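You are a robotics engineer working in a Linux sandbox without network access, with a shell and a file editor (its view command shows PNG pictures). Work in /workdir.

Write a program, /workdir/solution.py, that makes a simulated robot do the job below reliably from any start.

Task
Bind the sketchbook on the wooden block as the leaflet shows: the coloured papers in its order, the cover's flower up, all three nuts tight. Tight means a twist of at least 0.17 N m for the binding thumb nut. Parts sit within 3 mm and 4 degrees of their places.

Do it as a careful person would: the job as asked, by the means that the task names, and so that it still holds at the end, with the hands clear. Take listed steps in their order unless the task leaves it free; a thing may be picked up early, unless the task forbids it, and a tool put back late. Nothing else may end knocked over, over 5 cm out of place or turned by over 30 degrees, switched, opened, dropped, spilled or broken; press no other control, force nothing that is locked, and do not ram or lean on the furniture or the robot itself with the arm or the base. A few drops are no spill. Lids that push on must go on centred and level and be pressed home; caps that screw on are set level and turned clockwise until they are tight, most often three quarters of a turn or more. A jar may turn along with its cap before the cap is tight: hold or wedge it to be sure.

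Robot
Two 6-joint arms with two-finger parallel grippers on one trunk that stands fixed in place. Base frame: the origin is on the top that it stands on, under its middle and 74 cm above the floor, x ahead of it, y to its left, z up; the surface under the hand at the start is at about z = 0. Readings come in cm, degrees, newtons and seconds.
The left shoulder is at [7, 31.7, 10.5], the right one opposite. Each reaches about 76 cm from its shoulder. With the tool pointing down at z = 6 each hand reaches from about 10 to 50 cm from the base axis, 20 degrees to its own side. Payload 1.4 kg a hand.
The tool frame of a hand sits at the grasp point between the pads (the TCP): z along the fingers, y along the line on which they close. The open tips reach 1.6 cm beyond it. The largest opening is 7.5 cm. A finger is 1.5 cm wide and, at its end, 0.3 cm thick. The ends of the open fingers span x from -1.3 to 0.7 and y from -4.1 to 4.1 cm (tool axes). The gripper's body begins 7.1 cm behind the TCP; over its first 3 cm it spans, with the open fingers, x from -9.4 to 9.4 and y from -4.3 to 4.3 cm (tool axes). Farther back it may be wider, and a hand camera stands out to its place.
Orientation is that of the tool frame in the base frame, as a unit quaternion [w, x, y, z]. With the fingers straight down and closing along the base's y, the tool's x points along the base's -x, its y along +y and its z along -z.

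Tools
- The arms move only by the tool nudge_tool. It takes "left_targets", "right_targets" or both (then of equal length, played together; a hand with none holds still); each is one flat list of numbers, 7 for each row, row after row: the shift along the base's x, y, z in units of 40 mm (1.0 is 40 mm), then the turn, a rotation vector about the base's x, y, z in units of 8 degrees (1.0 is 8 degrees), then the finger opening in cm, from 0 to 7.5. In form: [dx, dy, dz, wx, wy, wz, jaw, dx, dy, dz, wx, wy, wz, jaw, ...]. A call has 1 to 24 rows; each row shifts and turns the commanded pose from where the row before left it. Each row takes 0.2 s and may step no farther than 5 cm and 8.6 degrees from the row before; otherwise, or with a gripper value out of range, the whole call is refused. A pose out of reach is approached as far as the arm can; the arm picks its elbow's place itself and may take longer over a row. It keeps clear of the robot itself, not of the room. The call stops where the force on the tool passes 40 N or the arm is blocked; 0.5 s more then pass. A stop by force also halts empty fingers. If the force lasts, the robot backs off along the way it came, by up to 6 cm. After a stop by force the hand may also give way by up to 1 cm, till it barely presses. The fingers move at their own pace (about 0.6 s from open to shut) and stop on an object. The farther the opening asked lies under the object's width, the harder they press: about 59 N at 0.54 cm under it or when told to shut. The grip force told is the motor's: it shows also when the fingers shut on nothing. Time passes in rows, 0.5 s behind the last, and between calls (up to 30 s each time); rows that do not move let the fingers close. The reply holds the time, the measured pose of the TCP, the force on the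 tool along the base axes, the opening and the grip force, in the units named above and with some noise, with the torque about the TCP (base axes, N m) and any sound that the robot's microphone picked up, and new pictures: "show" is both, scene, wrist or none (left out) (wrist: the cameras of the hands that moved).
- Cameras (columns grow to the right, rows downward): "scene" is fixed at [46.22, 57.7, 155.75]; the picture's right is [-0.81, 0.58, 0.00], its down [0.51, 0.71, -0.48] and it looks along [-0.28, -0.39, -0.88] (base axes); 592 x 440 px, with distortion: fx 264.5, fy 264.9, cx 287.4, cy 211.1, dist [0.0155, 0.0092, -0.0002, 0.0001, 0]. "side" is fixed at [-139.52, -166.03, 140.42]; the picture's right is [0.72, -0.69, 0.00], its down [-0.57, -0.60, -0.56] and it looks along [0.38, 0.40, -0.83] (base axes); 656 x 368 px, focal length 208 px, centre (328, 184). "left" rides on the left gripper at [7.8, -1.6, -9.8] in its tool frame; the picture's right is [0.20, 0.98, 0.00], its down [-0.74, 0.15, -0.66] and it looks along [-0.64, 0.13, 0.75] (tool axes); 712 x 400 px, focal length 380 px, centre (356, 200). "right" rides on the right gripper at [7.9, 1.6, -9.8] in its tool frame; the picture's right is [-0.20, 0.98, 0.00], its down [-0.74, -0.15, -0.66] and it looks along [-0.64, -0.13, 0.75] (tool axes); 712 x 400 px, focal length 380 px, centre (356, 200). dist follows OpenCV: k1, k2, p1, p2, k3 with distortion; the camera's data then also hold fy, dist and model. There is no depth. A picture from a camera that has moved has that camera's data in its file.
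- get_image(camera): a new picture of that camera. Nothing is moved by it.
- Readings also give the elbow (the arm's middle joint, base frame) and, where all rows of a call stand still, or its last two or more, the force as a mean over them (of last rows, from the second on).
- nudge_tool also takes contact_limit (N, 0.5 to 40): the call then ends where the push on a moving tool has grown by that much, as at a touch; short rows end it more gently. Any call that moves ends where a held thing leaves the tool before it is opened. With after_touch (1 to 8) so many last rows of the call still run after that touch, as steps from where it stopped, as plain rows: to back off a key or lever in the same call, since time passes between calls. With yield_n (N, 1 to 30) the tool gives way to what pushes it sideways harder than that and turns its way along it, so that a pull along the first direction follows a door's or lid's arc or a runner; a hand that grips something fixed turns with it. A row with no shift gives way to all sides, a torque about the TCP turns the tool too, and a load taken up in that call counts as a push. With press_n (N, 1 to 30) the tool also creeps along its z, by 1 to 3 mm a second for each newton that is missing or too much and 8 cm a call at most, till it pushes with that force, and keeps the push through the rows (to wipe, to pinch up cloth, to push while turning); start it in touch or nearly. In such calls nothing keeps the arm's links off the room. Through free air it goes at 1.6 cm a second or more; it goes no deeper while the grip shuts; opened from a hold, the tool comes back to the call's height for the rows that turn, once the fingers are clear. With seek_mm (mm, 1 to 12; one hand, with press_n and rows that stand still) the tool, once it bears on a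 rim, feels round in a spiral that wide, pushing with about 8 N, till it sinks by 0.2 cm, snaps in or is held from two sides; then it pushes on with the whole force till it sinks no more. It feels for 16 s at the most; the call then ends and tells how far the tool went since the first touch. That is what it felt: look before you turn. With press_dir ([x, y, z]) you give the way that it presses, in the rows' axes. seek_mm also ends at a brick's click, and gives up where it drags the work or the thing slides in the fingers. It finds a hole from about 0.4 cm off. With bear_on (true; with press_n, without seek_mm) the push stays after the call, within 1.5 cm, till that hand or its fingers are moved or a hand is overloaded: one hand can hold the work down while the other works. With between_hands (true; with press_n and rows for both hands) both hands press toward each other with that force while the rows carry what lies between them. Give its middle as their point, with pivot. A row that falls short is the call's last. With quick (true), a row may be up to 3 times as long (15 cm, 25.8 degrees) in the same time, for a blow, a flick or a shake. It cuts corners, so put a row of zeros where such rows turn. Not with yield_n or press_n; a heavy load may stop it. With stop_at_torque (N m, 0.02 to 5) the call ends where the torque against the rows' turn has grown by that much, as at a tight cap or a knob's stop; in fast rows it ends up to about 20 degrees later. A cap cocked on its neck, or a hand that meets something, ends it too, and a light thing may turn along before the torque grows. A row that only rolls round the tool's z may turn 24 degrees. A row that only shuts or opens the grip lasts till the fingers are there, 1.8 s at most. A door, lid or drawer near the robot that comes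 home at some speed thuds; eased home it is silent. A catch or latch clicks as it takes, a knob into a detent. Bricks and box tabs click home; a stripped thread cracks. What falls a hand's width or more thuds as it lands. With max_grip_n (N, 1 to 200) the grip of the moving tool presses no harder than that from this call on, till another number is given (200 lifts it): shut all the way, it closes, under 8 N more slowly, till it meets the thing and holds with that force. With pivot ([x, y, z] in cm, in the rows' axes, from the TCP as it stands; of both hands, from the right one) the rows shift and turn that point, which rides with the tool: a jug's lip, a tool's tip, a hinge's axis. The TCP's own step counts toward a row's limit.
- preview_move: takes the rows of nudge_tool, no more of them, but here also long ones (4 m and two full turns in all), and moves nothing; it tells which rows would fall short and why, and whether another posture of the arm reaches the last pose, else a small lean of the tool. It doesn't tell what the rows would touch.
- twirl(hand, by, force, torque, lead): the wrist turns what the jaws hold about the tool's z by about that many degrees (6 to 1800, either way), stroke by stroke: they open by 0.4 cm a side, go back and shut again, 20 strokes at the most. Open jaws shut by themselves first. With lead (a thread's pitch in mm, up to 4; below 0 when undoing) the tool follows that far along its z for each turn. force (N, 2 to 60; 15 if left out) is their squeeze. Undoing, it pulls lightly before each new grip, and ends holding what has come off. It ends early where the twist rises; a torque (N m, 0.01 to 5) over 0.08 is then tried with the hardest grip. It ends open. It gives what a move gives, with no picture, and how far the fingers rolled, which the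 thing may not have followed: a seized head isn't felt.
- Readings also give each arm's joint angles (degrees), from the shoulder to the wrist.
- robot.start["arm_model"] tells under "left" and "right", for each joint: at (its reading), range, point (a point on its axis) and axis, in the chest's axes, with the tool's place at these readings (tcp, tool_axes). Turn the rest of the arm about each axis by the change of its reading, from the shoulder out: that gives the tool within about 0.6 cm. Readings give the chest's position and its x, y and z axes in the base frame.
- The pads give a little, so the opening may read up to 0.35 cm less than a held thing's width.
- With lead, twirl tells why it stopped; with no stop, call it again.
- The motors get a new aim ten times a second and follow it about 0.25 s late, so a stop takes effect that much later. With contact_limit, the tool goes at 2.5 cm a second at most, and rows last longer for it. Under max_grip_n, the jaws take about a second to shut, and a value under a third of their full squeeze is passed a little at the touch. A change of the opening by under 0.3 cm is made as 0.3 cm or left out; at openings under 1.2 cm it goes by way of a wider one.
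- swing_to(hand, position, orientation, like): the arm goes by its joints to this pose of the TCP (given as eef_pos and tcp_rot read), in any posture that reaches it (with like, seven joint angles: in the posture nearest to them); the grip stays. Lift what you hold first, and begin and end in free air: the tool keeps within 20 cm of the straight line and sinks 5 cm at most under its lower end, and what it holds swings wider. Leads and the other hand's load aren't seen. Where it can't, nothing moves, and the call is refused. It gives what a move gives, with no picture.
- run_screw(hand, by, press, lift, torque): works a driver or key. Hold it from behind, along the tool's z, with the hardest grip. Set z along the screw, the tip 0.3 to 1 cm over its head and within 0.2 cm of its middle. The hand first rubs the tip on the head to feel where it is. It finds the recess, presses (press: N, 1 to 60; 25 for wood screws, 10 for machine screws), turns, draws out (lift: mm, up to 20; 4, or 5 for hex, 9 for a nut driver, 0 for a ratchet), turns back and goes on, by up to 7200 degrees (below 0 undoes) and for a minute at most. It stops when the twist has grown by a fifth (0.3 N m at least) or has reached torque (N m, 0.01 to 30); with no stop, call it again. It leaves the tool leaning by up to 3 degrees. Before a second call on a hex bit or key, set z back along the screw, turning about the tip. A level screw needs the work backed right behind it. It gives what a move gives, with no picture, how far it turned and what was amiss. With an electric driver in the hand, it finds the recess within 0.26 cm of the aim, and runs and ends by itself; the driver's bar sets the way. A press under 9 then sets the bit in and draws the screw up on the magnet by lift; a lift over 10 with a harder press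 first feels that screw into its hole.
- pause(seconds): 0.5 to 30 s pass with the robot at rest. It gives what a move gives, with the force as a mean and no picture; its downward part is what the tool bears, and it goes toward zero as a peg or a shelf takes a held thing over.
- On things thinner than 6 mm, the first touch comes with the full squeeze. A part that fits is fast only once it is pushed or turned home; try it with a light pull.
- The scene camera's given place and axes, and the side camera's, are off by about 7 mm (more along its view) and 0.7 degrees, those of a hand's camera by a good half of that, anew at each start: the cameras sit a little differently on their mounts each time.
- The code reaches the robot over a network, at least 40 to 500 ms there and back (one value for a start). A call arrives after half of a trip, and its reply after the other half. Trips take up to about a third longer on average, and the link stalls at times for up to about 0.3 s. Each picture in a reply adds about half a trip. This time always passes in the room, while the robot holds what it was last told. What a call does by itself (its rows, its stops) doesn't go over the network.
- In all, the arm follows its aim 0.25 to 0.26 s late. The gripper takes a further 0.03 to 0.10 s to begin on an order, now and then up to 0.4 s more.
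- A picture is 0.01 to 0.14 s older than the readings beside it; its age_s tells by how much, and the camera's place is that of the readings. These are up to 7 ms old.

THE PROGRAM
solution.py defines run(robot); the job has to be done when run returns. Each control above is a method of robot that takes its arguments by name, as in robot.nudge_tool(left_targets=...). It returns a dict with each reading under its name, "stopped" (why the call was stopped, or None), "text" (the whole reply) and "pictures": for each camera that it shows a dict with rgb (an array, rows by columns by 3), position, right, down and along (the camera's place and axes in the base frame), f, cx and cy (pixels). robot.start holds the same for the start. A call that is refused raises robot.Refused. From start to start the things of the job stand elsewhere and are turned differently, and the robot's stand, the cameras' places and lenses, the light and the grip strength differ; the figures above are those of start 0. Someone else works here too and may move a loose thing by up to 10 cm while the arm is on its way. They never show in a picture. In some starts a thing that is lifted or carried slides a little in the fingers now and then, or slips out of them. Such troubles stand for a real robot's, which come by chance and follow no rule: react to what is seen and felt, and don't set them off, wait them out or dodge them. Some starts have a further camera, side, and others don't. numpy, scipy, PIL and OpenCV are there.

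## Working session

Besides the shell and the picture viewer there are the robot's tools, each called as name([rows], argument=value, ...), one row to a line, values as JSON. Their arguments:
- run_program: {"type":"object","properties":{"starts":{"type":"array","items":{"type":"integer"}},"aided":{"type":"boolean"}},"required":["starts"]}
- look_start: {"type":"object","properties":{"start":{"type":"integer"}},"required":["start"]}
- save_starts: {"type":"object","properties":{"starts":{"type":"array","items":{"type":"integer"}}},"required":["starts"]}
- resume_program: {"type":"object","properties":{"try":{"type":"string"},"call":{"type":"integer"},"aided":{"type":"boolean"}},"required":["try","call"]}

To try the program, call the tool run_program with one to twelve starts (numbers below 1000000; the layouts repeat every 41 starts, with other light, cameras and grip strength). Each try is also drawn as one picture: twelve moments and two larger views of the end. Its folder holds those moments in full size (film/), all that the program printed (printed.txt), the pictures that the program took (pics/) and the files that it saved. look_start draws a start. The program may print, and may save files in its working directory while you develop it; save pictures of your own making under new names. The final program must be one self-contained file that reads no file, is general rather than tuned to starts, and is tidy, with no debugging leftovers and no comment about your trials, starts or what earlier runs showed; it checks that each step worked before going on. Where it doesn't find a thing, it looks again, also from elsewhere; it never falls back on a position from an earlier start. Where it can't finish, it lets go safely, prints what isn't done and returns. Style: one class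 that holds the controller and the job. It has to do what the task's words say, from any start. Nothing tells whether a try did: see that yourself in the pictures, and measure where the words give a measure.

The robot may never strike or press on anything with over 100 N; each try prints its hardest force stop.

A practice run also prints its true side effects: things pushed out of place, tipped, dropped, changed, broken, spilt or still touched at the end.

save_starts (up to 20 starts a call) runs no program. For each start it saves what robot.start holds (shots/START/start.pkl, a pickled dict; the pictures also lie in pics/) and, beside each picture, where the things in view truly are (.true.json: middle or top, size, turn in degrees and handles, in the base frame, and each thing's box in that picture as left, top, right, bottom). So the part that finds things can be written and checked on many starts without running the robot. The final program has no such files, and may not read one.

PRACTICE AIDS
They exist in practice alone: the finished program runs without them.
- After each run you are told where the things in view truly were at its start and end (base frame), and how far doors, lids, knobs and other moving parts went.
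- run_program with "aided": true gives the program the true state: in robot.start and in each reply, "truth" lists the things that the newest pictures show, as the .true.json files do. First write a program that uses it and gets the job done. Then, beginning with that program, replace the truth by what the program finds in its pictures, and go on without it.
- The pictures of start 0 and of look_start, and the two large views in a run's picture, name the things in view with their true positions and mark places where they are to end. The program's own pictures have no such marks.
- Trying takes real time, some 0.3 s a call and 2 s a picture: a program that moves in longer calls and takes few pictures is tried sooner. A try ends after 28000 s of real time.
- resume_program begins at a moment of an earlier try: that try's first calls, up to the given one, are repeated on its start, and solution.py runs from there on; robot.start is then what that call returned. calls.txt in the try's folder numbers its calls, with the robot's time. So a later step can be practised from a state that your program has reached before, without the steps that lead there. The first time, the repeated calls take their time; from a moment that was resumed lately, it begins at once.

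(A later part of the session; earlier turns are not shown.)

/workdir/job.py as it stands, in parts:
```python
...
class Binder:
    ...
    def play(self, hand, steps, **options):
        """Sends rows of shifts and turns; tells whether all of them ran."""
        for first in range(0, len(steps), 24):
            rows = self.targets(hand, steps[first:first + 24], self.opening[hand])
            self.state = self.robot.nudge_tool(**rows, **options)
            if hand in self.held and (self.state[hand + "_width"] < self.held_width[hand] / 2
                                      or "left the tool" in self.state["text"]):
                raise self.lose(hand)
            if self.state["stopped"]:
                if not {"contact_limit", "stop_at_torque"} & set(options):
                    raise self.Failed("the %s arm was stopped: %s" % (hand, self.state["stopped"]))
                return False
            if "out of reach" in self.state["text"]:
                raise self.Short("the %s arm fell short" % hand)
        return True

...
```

run_program(starts=[141,142,143,144,145,146,147,148,149,150,151,152])

```text
start 141: the program ran to its end; ended at 1680 s after 1090 calls; force stops 0; side effects: none; picture: runs/035_start141/film.png
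truly, at the start (base frame, cm): post bar middle [19.5, 60.2, 3.5], turned 12.0 degrees; back cover middle [32.8, 13.5, 6.8], turned 90.0 degrees; white paper block middle [36.8, 64.5, 6.8], turned 90.0 degrees; yellow paper block middle [40.8, 13.5, 6.8], turned 90.0 degrees; pink paper block middle [40.8, 64.5, 6.8], turned 90.0 degrees; blue paper block middle [28.8, 13.5, 6.8], turned 90.0 degrees; green paper block middle [32.8, 64.5, 6.8], turned 90.0 degrees; brown paper block middle [36.8, 13.5, 6.8], turned 90.0 degrees; front cover middle [28.8, 64.5, 6.8], turned 90.0 degrees; spine strip middle [20.5, 12.0, 2.2], turned -90.0 degrees; binding thumb nut middle [18.3, 44.5, 1.5], turned 16.0 degrees; binding block middle [36.0, 39.0, 3.4], turned -90.0 degrees; yellow t-shirt middle [38.7, -16.0, 2.2], its own corners (two of the hem, then the upper outer ends) [[33.7, -18.3, 0.3], [39.1, -15.4, 0.2], [41.9, -22.2, 0.1], [34.3, -4.5, 0.1]], the middle of its top edge [43.2, -12.5, 0.2], 22% lying open; bookbinding board middle [30.0, 39.0, 2.0], turned -90.0 degrees; bookbinding leaflet middle [57.0, 39.0, 13.3], turned -90.0 degrees; white drawing board middle [37.0, 22.0, -29.1], turned -90.0 degrees
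truly, at the end (base frame, cm): back cover middle [33.9, 39.0, 6.1], turned 90.0 degrees; white paper block middle [33.9, 39.0, 6.4], turned -90.0 degrees; yellow paper block middle [33.9, 39.0, 6.9], turned 90.0 degrees; pink paper block middle [33.9, 39.0, 7.3], turned -90.0 degrees; blue paper block middle [33.9, 39.0, 7.8], turned 90.0 degrees; green paper block middle [33.9, 39.0, 8.3], turned -90.0 degrees; brown paper block middle [33.9, 39.0, 8.8], turned 90.0 degrees; front cover middle [33.9, 39.1, 9.2], turned -91.0 degrees; spine strip middle [38.7, 39.0, 9.6], turned 89.0 degrees; binding thumb nut middle [38.7, 39.0, 10.4], turned -76.0 degrees; binding thumb nut middle [38.8, 44.2, 10.4], turned 161.0 degrees; binding thumb nut middle [38.7, 33.8, 10.4], turned 156.0 degrees; bookbinding board middle [30.0, 39.0, 2.0], turned -90.0 degrees; binding block middle [36.0, 39.0, 3.4], turned -90.0 degrees; yellow t-shirt middle [38.7, -16.0, 2.2], its own corners (two of the hem, then the upper outer ends) [[33.7, -18.3, 0.3], [39.1, -15.4, 0.2], [41.9, -22.2, 0.1], [34.3, -4.5, 0.1]], the middle of its top edge [43.2, -12.5, 0.2], 22% lying open; bookbinding leaflet middle [57.0, 39.0, 13.3], turned -90.0 degrees

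start 142: the program ran to its end; ended at 1821 s after 1113 calls; force stops 0; side effects: none; picture: runs/035_start142/film.png
truly, at the start (base frame, cm): post bar middle [27.7, 51.1, 3.5], turned 110.0 degrees; back cover middle [37.8, 8.5, 6.8], turned 90.0 degrees; yellow paper block middle [45.8, 8.5, 6.8], turned 90.0 degrees; pink paper block middle [45.8, 59.5, 6.8], turned 90.0 degrees; blue paper block middle [33.8, 8.5, 6.8], turned 90.0 degrees; green paper block middle [37.8, 59.5, 6.8], turned 90.0 degrees; brown paper block middle [41.8, 8.5, 6.8], turned 90.0 degrees; front cover middle [33.8, 59.5, 6.8], turned 90.0 degrees; spine strip middle [25.5, 7.0, 2.2], turned -90.0 degrees; yellow t-shirt middle [43.7, -21.0, 2.2], its own corners (two of the hem, then the upper outer ends) [[38.7, -23.3, 0.3], [44.1, -20.4, 0.2], [46.9, -27.2, 0.1], [39.3, -9.5, 0.1]], the middle of its top edge [48.2, -17.5, 0.2], 22% lying open; bookbinding board middle [35.0, 34.0, 2.0], turned -90.0 degrees; binding block middle [41.0, 34.0, 3.4], turned -90.0 degrees
truly, at the end (base frame, cm): front cover middle [38.9, 34.0, 9.2], turned -91.0 degrees; spine strip middle [43.7, 33.9, 9.6], turned 89.0 degrees; binding thumb nut middle [43.7, 34.0, 10.4], turned 44.0 degrees; binding thumb nut middle [43.7, 28.8, 10.4], turned -179.0 degrees; binding thumb nut middle [43.8, 39.2, 10.4], turned -79.0 degrees; yellow t-shirt middle [43.7, -21.0, 2.2], its own corners (two of the hem, then the upper outer ends) [[38.7, -23.3, 0.3], [44.1, -20.4, 0.2], [46.9, -27.2, 0.1], [39.3, -9.5, 0.1]], the middle of its top edge [48.2, -17.5, 0.2], 22% lying open; bookbinding board middle [35.0, 34.0, 2.0], turned -90.0 degrees; binding block middle [41.0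, 34.0, 3.4], turned -90.0 degrees
Trouble: the back cover slipped out of the left hand.

start 143: the program ran to its end; ended at 1686 s after 1103 calls; force stops 0; side effects: none; picture: runs/035_start143/film.png
truly, at the start (base frame, cm): post bar middle [25.8, 58.1, 3.5], turned -64.0 degrees; back cover middle [37.8, 8.5, 6.8], turned 90.0 degrees; white paper block middle [41.8, 59.5, 6.8], turned 90.0 degrees; yellow paper block middle [45.8, 8.5, 6.8], turned 90.0 degrees; pink paper block middle [45.8, 59.5, 6.8], turned 90.0 degrees; blue paper block middle [33.8, 8.5, 6.8], turned 90.0 degrees; green paper block middle [37.8, 59.5, 6.8], turned 90.0 degrees; brown paper block middle [41.8, 8.5, 6.8], turned 90.0 degrees; front cover middle [33.8, 59.5, 6.8], turned 90.0 degrees; spine strip middle [25.5, 7.0, 2.2], turned -90.0 degrees; binding thumb nut middle [19.0, 55.2, 0.8], turned -91.0 degrees; yellow t-shirt middle [43.7, -21.0, 2.2], its own corners (two of the hem, then the upper outer ends) [[38.7, -23.3, 0.3], [44.1, -20.4, 0.2], [46.9, -27.2, 0.1], [39.3, -9.5, 0.1]], the middle of its top edge [48.2, -17.5, 0.2], 22% lying open; bookbinding board middle [35.0, 34.0, 2.0], turned -90.0 degrees; binding block middle [41.0, 34.0, 3.4], turned -90.0 degrees
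truly, at the end (base frame, cm): post bar middle [43.7, 33.9, 8.1], turned -91.0 degrees; back cover middle [38.9, 33.9, 6.1], turned 90.0 degrees; white paper block middle [38.9, 33.8, 6.4], turned -90.0 degrees; yellow paper block middle [38.9, 33.9, 6.9], turned 89.0 degrees; pink paper block middle [38.9, 33.9, 7.3], turned -91.0 degrees; blue paper block middle [38.9, 33.9, 7.8], turned 89.0 degrees; green paper block middle [38.9, 33.9, 8.3], turned -91.0 degrees; brown paper block middle [38.9, 33.9, 8.8], turned 89.0 degrees; front cover middle [38.9, 33.9, 9.2], turned -91.0 degrees; spine strip middle [43.7, 33.9, 9.6], turned 89.0 degrees; binding thumb nut middle [43.8, 39.1, 10.4], turned 86.0 degrees; binding thumb nut middle [43.8, 33.9, 10.4], turned 43.0 degrees; binding thumb nut middle [43.7, 28.7, 10.4], turned -158.0 degrees; yellow t-shirt middle [43.7, -21.0, 2.2], its own corners (two of the hem, then the upper outer ends) [[38.7, -23.3, 0.3], [44.1, -20.4, 0.2], [46.9, -27.2, 0.1], [39.3, -9.5, 0.1]], the middle of its top edge [48.2, -17.5, 0.2], 22% lying open; bookbinding board middle [35.0, 34.0, 2.0], turned -90.0 degrees; binding block middle [41.0, 34.0, 3.4], turned -90.0 degrees

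start 144: the program ran to its end; ended at 1934 s after 1131 calls; force stops 0; side effects: none; picture: runs/035_start144/film.png
truly, at the start (base frame, cm): post bar middle [14.9, 53.7, 0.6], turned 101.0 degrees; back cover middle [37.8, 8.5, 6.8], turned 90.0 degrees; white paper block middle [41.8, 59.5, 6.8], turned 90.0 degrees; yellow paper block middle [45.8, 8.5, 6.8], turned 90.0 degrees; pink paper block middle [45.8, 59.5, 6.8], turned 90.0 degrees; blue paper block middle [33.8, 8.5, 6.8], turned 90.0 degrees; green paper block middle [37.8, 59.5, 6.8], turned 90.0 degrees; brown paper block middle [41.8, 8.5, 6.8], turned 90.0 degrees; front cover middle [33.8, 59.5, 6.8], turned 90.0 degrees; spine strip middle [25.5, 7.0, 2.2], turned -90.0 degrees; binding thumb nut middle [27.5, 42.6, 1.5], turned -99.0 degrees; binding thumb nut middle [28.4, 31.9, 1.5], turned 104.0 degrees; yellow t-shirt middle [43.7, -21.0, 2.2], its own corners (two of the hem, then the upper outer ends) [[38.7, -23.3, 0.3], [44.1, -20.4, 0.2], [46.9, -27.2, 0.1], [39.3, -9.5, 0.1]], the middle of its top edge [48.2, -17.5, 0.2], 22% lying open; bookbinding board middle [35.0, 34.0, 2.0], turned -90.0 degrees; binding block middle [41.0, 34.0, 3.4], turned -90.0 degrees
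truly, at the end (base frame, cm): post bar middle [43.7, 33.9, 8.1], turned 89.0 degrees; back cover middle [38.9, 33.9, 6.1], turned 89.0 degrees; white paper block middle [38.9, 33.9, 6.4], turned -90.0 degrees; yellow paper block middle [38.9, 33.9, 6.9], turned 90.0 degrees; pink paper block middle [38.9, 33.9, 7.4], turned -91.0 degrees; blue paper block middle [38.9, 33.9, 7.8], turned 89.0 degrees; green paper block middle [38.9, 33.9, 8.3], turned -91.0 degrees; brown paper block middle [38.9, 33.9, 8.8], turned 89.0 degrees; front cover middle [38.9, 33.9, 9.2], turned -91.0 degrees; spine strip middle [43.7, 34.0, 9.6], turned 89.0 degrees; binding thumb nut middle [43.8, 39.1, 10.4], turned 40.0 degrees; binding thumb nut middle [43.7, 28.7, 10.4], turned 82.0 degrees; binding thumb nut middle [43.8, 33.9, 10.4], turned -49.0 degrees; yellow t-shirt middle [43.7, -21.0, 2.2], its own corners (two of the hem, then the upper outer ends) [[38.7, -23.3, 0.3], [44.1, -20.4, 0.2], [46.9, -27.2, 0.1], [39.3, -9.5, 0.1]], the middle of its top edge [48.2, -17.5, 0.2], 22% lying open; bookbinding board middle [35.0, 34.0, 2.0], turned -90.0 degrees; binding block middle [41.0, 33.9, 3.4], turned -90.0 degrees

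start 145: the program ran to its end; ended at 2016 s after 1112 calls; force stops 0; side effects: none; picture: runs/035_start145/film.png
truly, at the start (base frame, cm): post bar middle [30.1, 48.5, 3.5], turned 172.0 degrees; back cover middle [37.8, 8.5, 6.8], turned 90.0 degrees; white paper block middle [41.8, 59.5, 6.8], turned 90.0 degrees; yellow paper block middle [45.8, 8.5, 6.8], turned 90.0 degrees; pink paper block middle [45.8, 59.5, 6.8], turned 90.0 degrees; blue paper block middle [33.8, 8.5, 6.8], turned 90.0 degrees; green paper block middle [37.8, 59.5, 6.8], turned 90.0 degrees; brown paper block middle [41.8, 8.5, 6.8], turned 90.0 degrees; front cover middle [33.8, 59.5, 6.8], turned 90.0 degrees; spine strip middle [25.5, 7.0, 2.2], turned -90.0 degrees; binding thumb nut middle [15.9, 34.9, 0.6], turned 103.0 degrees; binding thumb nut middle [28.0, 30.5, 1.5], turned 97.0 degrees; yellow t-shirt middle [43.7, -21.0, 2.2], its own corners (two of the hem, then the upper outer ends) [[38.7, -23.3, 0.3], [44.1, -20.4, 0.2], [46.9, -27.2, 0.1], [39.3, -9.5, 0.1]], the middle of its top edge [48.2, -17.5, 0.2], 22% lying open; bookbinding board middle [35.0, 34.0, 2.0], turned -90.0 degrees; binding block middle [41.0, 34.0, 3.4], turned -90.0 degrees
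truly, at the end (base frame, cm): back cover middle [38.9, 33.9, 6.1], turned 90.0 degrees; white paper block middle [38.9, 33.9, 6.4], turned -90.0 degrees; yellow paper block middle [38.9, 34.0, 6.9], turned 89.0 degrees; pink paper block middle [38.9, 33.9, 7.4], turned -90.0 degrees; blue paper block middle [38.9, 34.0, 7.8], turned 89.0 degrees; green paper block middle [38.9, 33.9, 8.3], turned -90.0 degrees; brown paper block middle [38.9, 34.0, 8.8], turned 90.0 degrees; front cover middle [38.9, 34.0, 9.2], turned -91.0 degrees; spine strip middle [43.7, 33.9, 9.6], turned 89.0 degrees; binding thumb nut middle [43.7, 28.7, 10.4], turned 134.0 degrees; binding thumb nut middle [43.8, 39.1, 10.4], turned -45.0 degrees; binding thumb nut middle [43.8, 33.9, 10.4], turned -61.0 degrees; yellow t-shirt middle [43.7, -21.0, 2.2], its own corners (two of the hem, then the upper outer ends) [[38.7, -23.3, 0.3], [44.1, -20.4, 0.2], [46.9, -27.2, 0.1], [39.3, -9.5, 0.1]], the middle of its top edge [48.2, -17.5, 0.2], 22% lying open; bookbinding board middle [35.0, 34.0, 2.0], turned -90.0 degrees; binding block middle [41.0, 33.9, 3.4], turned -90.0 degrees
Trouble: the left arm fell short.

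start 146: the program ran to its end; ended at 4348 s after 2061 calls; force stops 0; side effects: none; picture: runs/035_start146/film.png
truly, at the start (base frame, cm): post bar middle [17.5, 54.4, 3.5], turned -177.0 degrees; back cover middle [32.8, 13.5, 6.8], turned 90.0 degrees; white paper block middle [36.8, 64.5, 6.8], turned 90.0 degrees; yellow paper block middle [40.8, 13.5, 6.8], turned 90.0 degrees; pink paper block middle [40.8, 64.5, 6.8], turned 90.0 degrees; blue paper block middle [28.8, 13.5, 6.8], turned 90.0 degrees; green paper block middle [32.8, 64.5, 6.8], turned 90.0 degrees; brown paper block middle [36.8, 13.5, 6.8], turned 90.0 degrees; front cover middle [28.8, 64.5, 6.8], turned 90.0 degrees; spine strip middle [20.5, 12.0, 2.2], turned -90.0 degrees; binding thumb nut middle [20.7, 32.3, 1.5], turned -64.0 degrees; binding thumb nut middle [26.3, 3.1, 1.5], turned -150.0 degrees; binding block middle [36.0, 39.0, 3.4], turned -90.0 degrees; yellow t-shirt middle [38.7, -16.0, 2.2], its own corners (two of the hem, then the upper outer ends) [[33.7, -18.3, 0.3], [39.1, -15.4, 0.2], [41.9, -22.2, 0.1], [34.3, -4.5, 0.1]], the middle of its top edge [43.2, -12.5, 0.2], 22% lying open; bookbinding board middle [30.0, 39.0, 2.0], turned -90.0 degrees; bookbinding leaflet middle [56.5, 38.0, 13.3], turned -90.0 degrees
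truly, at the end (base frame, cm): post bar middle [38.9, 38.9, 8.1], turned 90.0 degrees; back cover middle [34.1, 38.8, 6.1], turned 91.0 degrees; white paper block middle [34.1, 38.7, 6.4], turned -89.0 degrees; yellow paper block middle [34.0, 38.9, 6.9], turned 90.0 degrees; pink paper block middle [34.1, 38.8, 7.4], turned -90.0 degrees; blue paper block middle [34.1, 38.8, 7.9], turned 90.0 degrees; green paper block middle [34.1, 38.8, 8.4], turned -90.0 degrees; brown paper block middle [34.1, 38.8, 8.9], turned 90.0 degrees; front cover middle [34.1, 38.8, 9.3], turned -90.0 degrees; spine strip middle [38.9, 38.9, 9.6], turned 89.0 degrees; binding thumb nut middle [38.9, 44.1, 10.5], turned -110.0 degrees; binding thumb nut middle [38.9, 38.9, 10.5], turned -90.0 degrees; binding thumb nut middle [38.9, 33.6, 10.5], turned 144.0 degrees; bookbinding board middle [30.1, 39.0, 2.0], turned -90.0 degrees; yellow t-shirt middle [38.7, -16.0, 2.2], its own corners (two of the hem, then the upper outer ends) [[33.7, -18.3, 0.3], [39.1, -15.4, 0.2], [41.9, -22.2, 0.1], [34.3, -4.5, 0.1]], the middle of its top edge [43.2, -12.5, 0.2], 22% lying open; binding block middle [36.1, 38.9, 3.4], turned -90.0 degrees
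Trouble: the nut 3 slipped out of the left hand.
Trouble: the nut 3 does not run down.
Trouble: the nut 3 does not run down.
Trouble: the nut 3 does not run down.
Trouble: the nut 3 does not run down.
Trouble: the nut 3 does not run down.
Trouble: the nut 3 does not run down.
Trouble: the nut 3 does not run down.
Trouble: the nut 3 does not run down.
Stopped, as the nut 3 does not run down. Not done: running down nut 3, tightening nut 1, tightening nut 2, tightening nut 3.

start 147: the program ran to its end; ended at 948 s after 511 calls; force stops 0; side effects: none; picture: runs/035_start147/film.png
truly, at the start (base frame, cm): post bar middle [22.9, 32.8, 3.5], turned 156.0 degrees; back cover middle [32.8, 8.5, 6.8], turned 90.0 degrees; white paper block middle [36.8, 59.5, 6.8], turned 90.0 degrees; yellow paper block middle [40.8, 8.5, 6.8], turned 90.0 degrees; pink paper block middle [40.8, 59.5, 6.8], turned 90.0 degrees; blue paper block middle [28.8, 8.5, 6.8], turned 90.0 degrees; green paper block middle [32.8, 59.5, 6.8], turned 90.0 degrees; brown paper block middle [36.8, 8.5, 6.8], turned 90.0 degrees; front cover middle [28.8, 59.5, 6.8], turned 90.0 degrees; spine strip middle [20.5, 7.0, 2.2], turned -90.0 degrees; binding thumb nut middle [14.3, 42.5, 1.1], turned -153.0 degrees; binding thumb nut middle [25.1, 39.6, 1.5], turned -23.0 degrees; yellow t-shirt middle [38.7, -21.0, 2.2], its own corners (two of the hem, then the upper outer ends) [[33.7, -23.3, 0.3], [39.1, -20.4, 0.2], [41.9, -27.2, 0.1], [34.3, -9.5, 0.1]], the middle of its top edge [43.2, -17.5, 0.2], 22% lying open; bookbinding board middle [30.0, 34.0, 2.0], turned -90.0 degrees; binding block middle [36.0, 34.0, 3.4], turned -90.0 degrees
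truly, at the end (base frame, cm): post bar middle [38.7, 33.9, 8.0], turned 90.0 degrees; back cover middle [33.9, 33.8, 6.1], turned 91.0 degrees; white paper block middle [33.9, 33.8, 6.4], turned -89.0 degrees; yellow paper block middle [33.9, 33.8, 6.9], turned 91.0 degrees; pink paper block middle [40.0, 59.6, 4.2], turned 85.0 degrees; blue paper block middle [28.8, 8.5, 6.8], turned 90.0 degrees; green paper block middle [32.8, 59.5, 6.8], turned 90.0 degrees; brown paper block middle [36.8, 8.5, 6.8], turned 90.0 degrees; front cover middle [28.8, 59.5, 6.8], turned 90.0 degrees; spine strip middle [20.5, 7.0, 2.2], turned -90.0 degrees; binding thumb nut middle [18.9, 46.0, 1.5], turned 143.0 degrees; yellow t-shirt middle [38.7, -21.0, 2.2], its own corners (two of the hem, then the upper outer ends) [[33.7, -23.3, 0.3], [39.1, -20.4, 0.2], [41.9, -27.2, 0.1], [34.3, -9.5, 0.1]], the middle of its top edge [43.2, -17.5, 0.2], 22% lying open; bookbinding board middle [30.0, 34.0, 2.0], turned -90.0 degrees; binding block middle [36.0, 34.0, 3.4], turned -90.0 degrees; bookbinding leaflet middle [56.7, 34.1, 13.3], turned -90.0 degrees
Trouble: the pink paper slipped out of the left hand.
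Trouble: there is no way to grasp the pink paper.
Trouble: there is no way to grasp the pink paper.
Trouble: there is no way to grasp the pink paper.
Trouble: there is no way to grasp the pink paper.
Trouble: there is no way to grasp the pink paper.
Trouble: there is no way to grasp the pink paper.
Trouble: there is no way to grasp the pink paper.
Stopped, as there is no way to grasp the pink paper. Not done: pink paper, blue paper, green paper, brown paper, front cover, spine strip, nut 1, running down nut 1, nut 2, running down nut 2, nut 3, running down nut 3, tightening nut 1, tightening nut 2, tightening nut 3.

start 148: the program ran to its end; ended at 1567 s after 1038 calls; force stops 0; side effects: none; picture: runs/035_start148/film.png
truly, at the start (base frame, cm): post bar middle [26.1, 66.3, 3.5], turned 41.0 degrees; back cover middle [37.8, 8.5, 6.8], turned 90.0 degrees; white paper block middle [41.8, 59.5, 6.8], turned 90.0 degrees; yellow paper block middle [45.8, 8.5, 6.8], turned 90.0 degrees; pink paper block middle [45.8, 59.5, 6.8], turned 90.0 degrees; blue paper block middle [33.8, 8.5, 6.8], turned 90.0 degrees; green paper block middle [37.8, 59.5, 6.8], turned 90.0 degrees; brown paper block middle [41.8, 8.5, 6.8], turned 90.0 degrees; front cover middle [33.8, 59.5, 6.8], turned 90.0 degrees; spine strip middle [25.5, 7.0, 2.2], turned -90.0 degrees; binding thumb nut middle [30.9, 39.5, 1.5], turned 57.0 degrees; binding thumb nut middle [21.1, 39.8, 1.5], turned 35.0 degrees; binding thumb nut middle [26.8, 35.0, 1.5], turned 34.0 degrees; yellow t-shirt middle [43.7, -21.0, 2.2], its own corners (two of the hem, then the upper outer ends) [[38.7, -23.3, 0.3], [44.1, -20.4, 0.2], [46.9, -27.2, 0.1], [39.3, -9.5, 0.1]],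 the middle of its top edge [48.2, -17.5, 0.2], 22% lying open; bookbinding board middle [35.0, 34.0, 2.0], turned -90.0 degrees; binding block middle [41.0, 34.0, 3.4], turned -90.0 degrees
truly, at the end (base frame, cm): post bar middle [43.7, 33.9, 8.1], turned -91.0 degrees; white paper block middle [38.9, 33.9, 6.4], turned -90.0 degrees; pink paper block middle [38.9, 33.9, 7.4], turned -90.0 degrees; blue paper block middle [38.9, 33.9, 7.8], turned 90.0 degrees; green paper block middle [38.9, 33.9, 8.3], turned -91.0 degrees; front cover middle [38.9, 34.0, 9.2], turned -91.0 degrees; spine strip middle [43.7, 34.0, 9.6], turned 89.0 degrees; binding thumb nut middle [43.7, 33.9, 10.4], turned 68.0 degrees; binding thumb nut middle [43.7, 28.7, 10.4], turned -142.0 degrees; binding thumb nut middle [43.8, 39.1, 10.4], turned 177.0 degrees; yellow t-shirt middle [43.7, -21.0, 2.2], its own corners (two of the hem, then the upper outer ends) [[38.7, -23.3, 0.3], [44.1, -20.4, 0.2], [46.9, -27.2, 0.1], [39.3, -9.5, 0.1]], the middle of its top edge [48.2, -17.5, 0.2], 22% lying open; bookbinding board middle [35.0, 34.0, 2.0], turned -90.0 degrees; binding block middle [41.0, 34.0, 3.4], turned -90.0 degrees

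start 149: the program ran to its end; ended at 1452 s after 868 calls; force stops 0; side effects: none; picture: runs/035_start149/film.png
truly, at the start (base frame, cm): post bar middle [20.3, 64.9, 3.5], turned 158.0 degrees; back cover middle [37.8, 8.5, 6.8], turned 90.0 degrees; white paper block middle [41.8, 59.5, 6.8], turned 90.0 degrees; yellow paper block middle [45.8, 8.5, 6.8], turned 90.0 degrees; pink paper block middle [45.8, 59.5, 6.8], turned 90.0 degrees; blue paper block middle [33.8, 8.5, 6.8], turned 90.0 degrees; green paper block middle [37.8, 59.5, 6.8], turned 90.0 degrees; brown paper block middle [41.8, 8.5, 6.8], turned 90.0 degrees; front cover middle [33.8, 59.5, 6.8], turned 90.0 degrees; spine strip middle [25.5, 7.0, 2.2], turned -90.0 degrees; binding thumb nut middle [25.1, 55.7, 1.5], turned 115.0 degrees; binding thumb nut middle [22.9, 39.7, 1.5], turned 100.0 degrees; binding thumb nut middle [30.3, 24.9, 1.5], turned -111.0 degrees; yellow t-shirt middle [43.7, -21.0, 2.2], its own corners (two of the hem, then the upper outer ends) [[38.7, -23.3, 0.3], [44.1, -20.4, 0.2], [46.9, -27.2, 0.1], [39.3, -9.5, 0.1]], the middle of its top edge [48.2, -17.5, 0.2], 22% lying open; bookbinding board middle [35.0, 34.0, 2.0], turned -90.0 degrees; binding block middle [41.0, 34.0, 3.4], turned -90.0 degrees
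truly, at the end (base frame, cm): post bar middle [43.7, 33.9, 8.0], turned 90.0 degrees; back cover middle [38.9, 33.8, 6.1], turned 91.0 degrees; white paper block middle [38.9, 33.8, 6.4], turned -89.0 degrees; yellow paper block middle [38.9, 33.8, 6.9], turned 91.0 degrees; pink paper block middle [38.9, 33.8, 7.4], turned -89.0 degrees; blue paper block middle [38.9, 33.8, 7.9], turned 91.0 degrees; green paper block middle [38.9, 33.8, 8.4], turned -89.0 degrees; brown paper block middle [39.0, 33.8, 8.9], turned 91.0 degrees; front cover middle [38.9, 33.8, 9.3], turned -89.0 degrees; spine strip middle [43.8, 34.0, 9.7], turned 91.0 degrees; binding thumb nut middle [22.9, 39.7, 1.5], turned 100.0 degrees; binding thumb nut middle [30.3, 24.9, 1.5], turned -111.0 degrees; yellow t-shirt middle [43.7, -21.0, 2.2], its own corners (two of the hem, then the upper outer ends) [[38.7, -23.3, 0.3], [44.1, -20.4, 0.2], [46.9, -27.2, 0.1], [39.3, -9.5, 0.1]], the middle of its top edge [48.2, -17.5, 0.2], 22% lying open; bookbinding board middle [35.0, 34.0, 2.0], turned -90.0 degrees; binding block middle [41.0, 34.0, 3.4], turned -90.0 degrees
Trouble: the bar slipped out of the left hand.
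Trouble: the strip slipped out of the left hand.
Trouble: the nut 1 slipped out of the left hand.
Trouble: the nut 1 was not found.
Trouble: the nut 1 was not found.
Trouble: the nut 1 was not found.
Trouble: the nut 1 was not found.
Trouble: the nut 1 was not found.
Trouble: the nut 1 was not found.
Trouble: the nut 1 was not found.
Stopped, as the nut 1 was not found. Not done: nut 1, running down nut 1, nut 2, running down nut 2, nut 3, running down nut 3, tightening nut 1, tightening nut 2, tightening nut 3.

start 150: the program ran to its end; ended at 1952 s after 1098 calls; force stops 0; side effects: none; picture: runs/035_start150/film.png
truly, at the start (base frame, cm): post bar middle [22.0, 67.6, 3.5], turned -13.0 degrees; back cover middle [37.8, 8.5, 6.8], turned 90.0 degrees; white paper block middle [41.8, 59.5, 6.8], turned 90.0 degrees; yellow paper block middle [45.8, 8.5, 6.8], turned 90.0 degrees; pink paper block middle [45.8, 59.5, 6.8], turned 90.0 degrees; blue paper block middle [33.8, 8.5, 6.8], turned 90.0 degrees; green paper block middle [37.8, 59.5, 6.8], turned 90.0 degrees; brown paper block middle [41.8, 8.5, 6.8], turned 90.0 degrees; front cover middle [33.8, 59.5, 6.8], turned 90.0 degrees; spine strip middle [25.5, 7.0, 2.2], turned -90.0 degrees; yellow t-shirt middle [43.7, -21.0, 2.2], its own corners (two of the hem, then the upper outer ends) [[38.7, -23.3, 0.3], [44.1, -20.4, 0.2], [46.9, -27.2, 0.1], [39.3, -9.5, 0.1]], the middle of its top edge [48.2, -17.5, 0.2], 22% lying open; bookbinding board middle [35.0, 34.0, 2.0], turned -90.0 degrees; binding block middle [41.0, 34.0, 3.4], turned -90.0 degrees
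truly, at the end (base frame, cm): green paper block middle [38.9, 34.0, 8.3], turned -90.0 degrees; front cover middle [38.9, 34.0, 9.2], turned -91.0 degrees; spine strip middle [43.8, 34.0, 9.6], turned 89.0 degrees; binding thumb nut middle [43.8, 39.1, 10.4], turned 114.0 degrees; binding thumb nut middle [43.7, 33.9, 10.4], turned -34.0 degrees; binding thumb nut middle [43.7, 28.7, 10.4], turned 144.0 degrees; yellow t-shirt middle [43.7, -21.0, 2.2], its own corners (two of the hem, then the upper outer ends) [[38.7, -23.3, 0.3], [44.1, -20.4, 0.2], [46.9, -27.2, 0.1], [39.3, -9.5, 0.1]], the middle of its top edge [48.2, -17.5, 0.2], 22% lying open; bookbinding board middle [35.0, 34.0, 2.0], turned -90.0 degrees; binding block middle [41.0, 34.0, 3.4], turned -90.0 degrees

start 151: the program ran to its end; ended at 1588 s after 1089 calls; force stops 0; side effects: none; picture: runs/035_start151/film.png
truly, at the start (base frame, cm): post bar middle [16.5, 53.0, 3.5], turned -63.0 degrees; back cover middle [32.8, 13.5, 6.8], turned 90.0 degrees; white paper block middle [36.8, 64.5, 6.8], turned 90.0 degrees; yellow paper block middle [40.8, 13.5, 6.8], turned 90.0 degrees; pink paper block middle [40.8, 64.5, 6.8], turned 90.0 degrees; blue paper block middle [28.8, 13.5, 6.8], turned 90.0 degrees; green paper block middle [32.8, 64.5, 6.8], turned 90.0 degrees; brown paper block middle [36.8, 13.5, 6.8], turned 90.0 degrees; front cover middle [28.8, 64.5, 6.8], turned 90.0 degrees; spine strip middle [20.5, 12.0, 2.2], turned -90.0 degrees; binding thumb nut middle [15.9, 65.3, 1.5], turned -36.0 degrees; binding thumb nut middle [18.0, 42.6, 1.5], turned 13.0 degrees; yellow t-shirt middle [38.7, -16.0, 2.2], its own corners (two of the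 hem, then the upper outer ends) [[33.7, -18.3, 0.3], [39.1, -15.4, 0.2], [41.9, -22.2, 0.1], [34.3, -4.5, 0.1]], the middle of its top edge [43.2, -12.5, 0.2], 22% lying open; bookbinding board middle [30.0, 39.0, 2.0], turned -90.0 degrees; binding block middle [36.0, 39.0, 3.4], turned -90.0 degrees
truly, at the end (base frame, cm): post bar middle [38.7, 38.9, 8.1], turned -91.0 degrees; back cover middle [33.9, 38.9, 6.1], turned 90.0 degrees; white paper block middle [33.9, 38.9, 6.4], turned -91.0 degrees; yellow paper block middle [33.9, 39.0, 6.9], turned 89.0 degrees; pink paper block middle [33.9, 39.0, 7.4], turned -91.0 degrees; blue paper block middle [33.9, 39.0, 7.8], turned 89.0 degrees; green paper block middle [33.9, 39.0, 8.3], turned -91.0 degrees; brown paper block middle [33.9, 39.0, 8.8], turned 89.0 degrees; front cover middle [33.9, 39.1, 9.2], turned -91.0 degrees; spine strip middle [38.7, 39.0, 9.6], turned 89.0 degrees; binding thumb nut middle [38.8, 44.1, 10.4], turned 91.0 degrees; binding thumb nut middle [38.8, 38.9, 10.4], turned 179.0 degrees; binding thumb nut middle [38.7, 33.7, 10.4], turned -19.0 degrees; yellow t-shirt middle [38.7, -16.0, 2.2], its own corners (two of the hem, then the upper outer ends) [[33.7, -18.3, 0.3], [39.1, -15.4, 0.2], [41.9, -22.2, 0.1], [34.3, -4.5, 0.1]], the middle of its top edge [43.2, -12.5, 0.2], 22% lying open; bookbinding board middle [30.0, 39.0, 2.0], turned -90.0 degrees; binding block middle [36.0, 39.0, 3.4], turned -90.0 degrees

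start 152: the program ran to its end; ended at 1832 s after 1049 calls; force stops 0; side effects: none; picture: runs/035_start152/film.png
truly, at the start (base frame, cm): post bar middle [26.8, 58.1, 3.5], turned -112.0 degrees; back cover middle [37.8, 8.5, 6.8], turned 90.0 degrees; white paper block middle [41.8, 59.5, 6.8], turned 90.0 degrees; yellow paper block middle [45.8, 8.5, 6.8], turned 90.0 degrees; pink paper block middle [45.8, 59.5, 6.8], turned 90.0 degrees; blue paper block middle [33.8, 8.5, 6.8], turned 90.0 degrees; green paper block middle [37.8, 59.5, 6.8], turned 90.0 degrees; brown paper block middle [41.8, 8.5, 6.8], turned 90.0 degrees; front cover middle [33.8, 59.5, 6.8], turned 90.0 degrees; spine strip middle [25.5, 7.0, 2.2], turned -90.0 degrees; binding thumb nut middle [27.7, 45.5, 1.5], turned -38.0 degrees; yellow t-shirt middle [43.7, -21.0, 2.2], its own corners (two of the hem, then the upper outer ends) [[38.7, -23.3, 0.3], [44.1, -20.4, 0.2], [46.9, -27.2, 0.1], [39.3, -9.5, 0.1]], the middle of its top edge [48.2, -17.5, 0.2], 22% lying open; bookbinding board middle [35.0, 34.0, 2.0], turned -90.0 degrees; binding block middle [41.0, 34.0, 3.4], turned -90.0 degrees
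truly, at the end (base frame, cm): back cover middle [38.9, 33.9, 6.1], turned 90.0 degrees; white paper block middle [38.9, 33.9, 6.4], turned -90.0 degrees; yellow paper block middle [38.9, 33.9, 6.9], turned 90.0 degrees; pink paper block middle [38.9, 33.9, 7.4], turned -90.0 degrees; blue paper block middle [38.9, 33.9, 7.8], turned 89.0 degrees; green paper block middle [38.9, 33.9, 8.3], turned -91.0 degrees; brown paper block middle [38.9, 33.9, 8.8], turned 89.0 degrees; front cover middle [38.9, 33.9, 9.2], turned -91.0 degrees; spine strip middle [43.7, 33.9, 9.6], turned 89.0 degrees; binding thumb nut middle [43.8, 33.9, 10.4], turned 133.0 degrees; binding thumb nut middle [43.8, 39.1, 10.4], turned -126.0 degrees; binding thumb nut middle [43.7, 28.7, 10.4], turned -51.0 degrees; yellow t-shirt middle [43.7, -21.0, 2.2], its own corners (two of the hem, then the upper outer ends) [[38.7, -23.3, 0.3], [44.1, -20.4, 0.2], [46.9, -27.2, 0.1], [39.3, -9.5, 0.1]], the middle of its top edge [48.2, -17.5, 0.2], 22% lying open; bookbinding board middle [35.0, 34.0, 2.0], turned -90.0 degrees; binding block middle [41.0, 33.9, 3.4], turned -90.0 degrees
```

View /workdir/runs/035_start146/film.png

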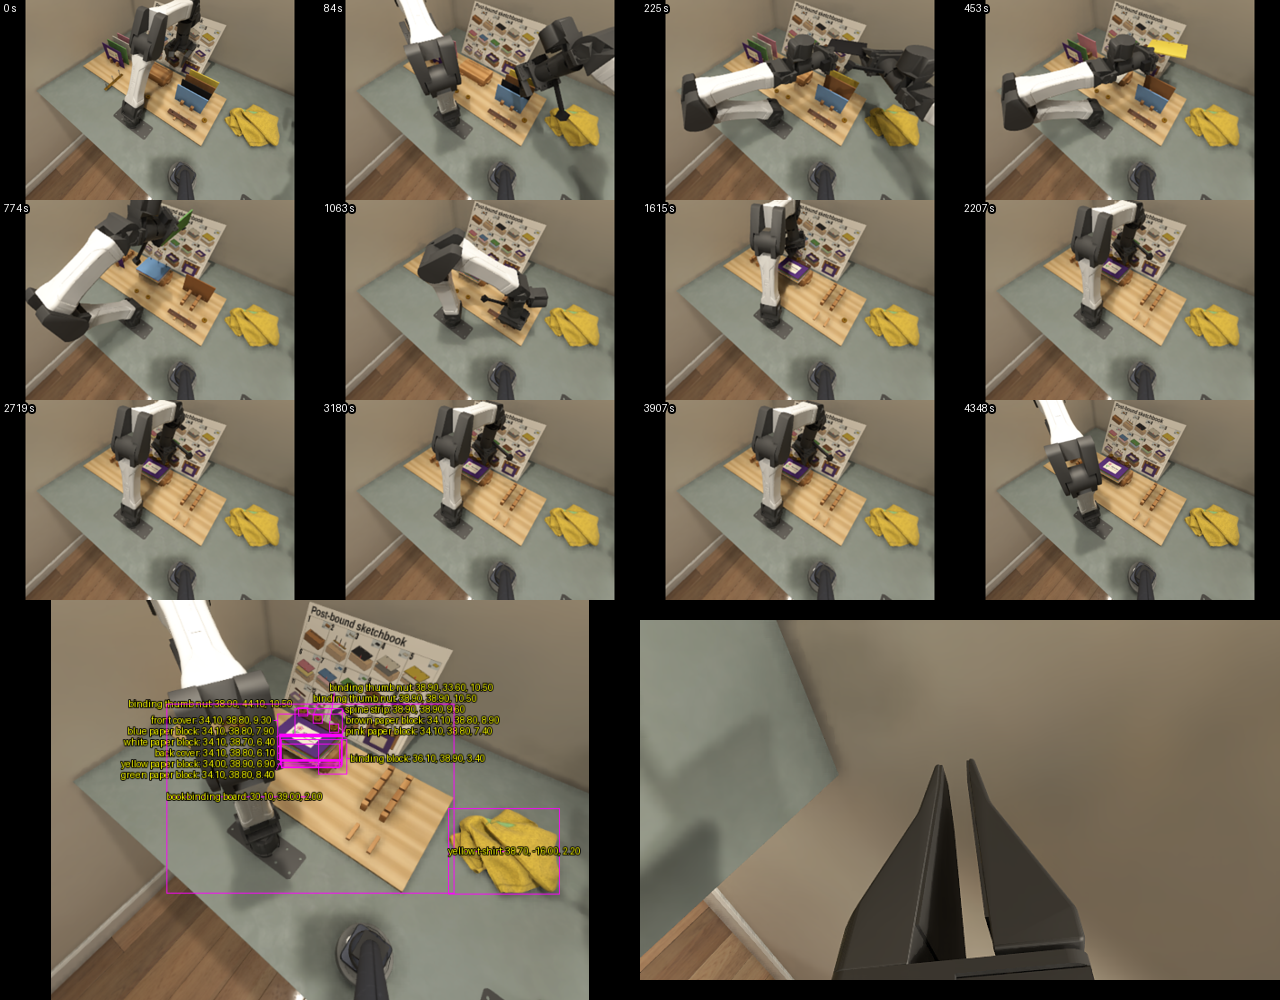

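```bash
cd /workdir; cat pm.py; ls runs/035_start146/pics | grep png | tail -32 | tr '\n' ' '; grep -n get_image runs/035_start146/calls.txt | tail -32 | cut -d: -f2 | tr '\n' ';'
```

```text
import sys,glob,cv2,numpy as np
run=sys.argv[1]; ns=sys.argv[2].split(','); cols=int(sys.argv[3]) if len(sys.argv)>3 else 3
w=1425//cols; h=w*400//712; ims=[]
for n in ns:
    f=glob.glob('runs/%s/pics/%03d_*.png'%(run,int(n)))[0]; im=cv2.resize(cv2.imread(f),(w,h),interpolation=cv2.INTER_AREA); cv2.putText(im,n,(5,20),0,.7,(0,0,255),2); ims.append(im)
ims+=[ims[0]*0]*(-len(ims)%cols)
cv2.imwrite('m.png',np.vstack([np.hstack(ims[i:i+cols]) for i in range(0,len(ims),cols)]))
695_left.png 697_left.png 698_left.png 700_left.png 702_left.png 705_left.png 708_left.png 800_left.png 803_left.png 814_left.png 816_left.png 818_left.png 820_left.png 821_left.png 823_left.png 825_left.png 827_left.png 830_left.png 934_left.png 937_left.png 949_left.png 951_left.png 967_left.png 970_left.png 979_left.png 982_left.png 984_left.png 985_left.png 987_left.png 989_left.png 991_left.png 994_left.png 740 1363.7 s get_image;743 1368.0 s get_image;753 1390.2 s get_image;755 1395.8 s get_image;757 1397.9 s get_image;759 1399.8 s get_image;760 1400.6 s get_image;762 1402.5 s get_image;764 1404.5 s get_image;766 1407.2 s get_image;769 1413.0 s get_image;870 1641.0 s get_image;873 1645.4 s get_image;885 1669.5 s get_image;887 1673.0 s get_image;903 1685.9 s get_image;906 1690.1 s get_image;914 1705.5 s get_image;917 1712.2 s get_image;919 1714.3 s get_image;920 1715.2 s get_image;922 1717.2 s get_image;924 1719.1 s get_image;926 1721.9 s get_image;929 1727.8 s get_image;1071 2058.4 s get_image;1212 2387.4 s get_image;1356 2713.5 s get_image;1494 3029.3 s get_image;1637 3357.9 s get_image;1782 3685.8 s get_image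;1924 4018.4 s get_image;
```

```bash
cd /workdir && ls runs/035_start146/pics | grep png | grep -E '^[0-9]{4}' | tr '\n' ' '; n=$(ls runs/035_start146/pics | grep png | grep -E '^[0-9]{4}' | cut -d_ -f1 | head -3 | tr '\n' ','); python3 pm.py 035_start146 830,991,994,${n%,} 2; sed -n 929,975p runs/035_start146/calls.txt | tr '\n' ';' | sed 's/nudge_tool//g'
```

```text
1139_left.png 1283_left.png 1429_left.png 1570_left.png 1715_left.png 1861_left.png 2005_left.png 929 1727.8 s get_image;930 1729.5 s ;931 1730.8 s ;932 1732.0 s ;933 1736.5 s ;934 1738.2 s ;935 1739.3 s ;936 1741.2 s ;937 1745.7 s ;938 1747.1 s ;939 1748.4 s ;940 1752.9 s ;941 1754.2 s ;942 1755.3 s ;943 1756.5 s ;944 1758.4 s ;945 1763.7 s ;946 1765.2 s ;947 1766.8 s ;948 1771.3 s ;949 1772.6 s ;950 1773.7 s ;951 1774.8 s ;952 1776.8 s ;953 1782.2 s ;954 1783.5 s ;955 1784.8 s ;956 1789.4 s ;957 1790.8 s ;958 1791.9 s ;959 1793.0 s ;960 1795.0 s ;961 1801.3 s ;962 1802.6 s ;963 1803.7 s ;964 1808.2 s ;965 1809.6 s ;966 1810.7 s ;967 1811.9 s ;968 1813.8 s ;969 1819.5 s ;970 1820.8 s ;971 1822.1 s ;972 1826.7 s ;973 1828.0 s ;974 1829.2 s ;975 1831.1 s ;
```

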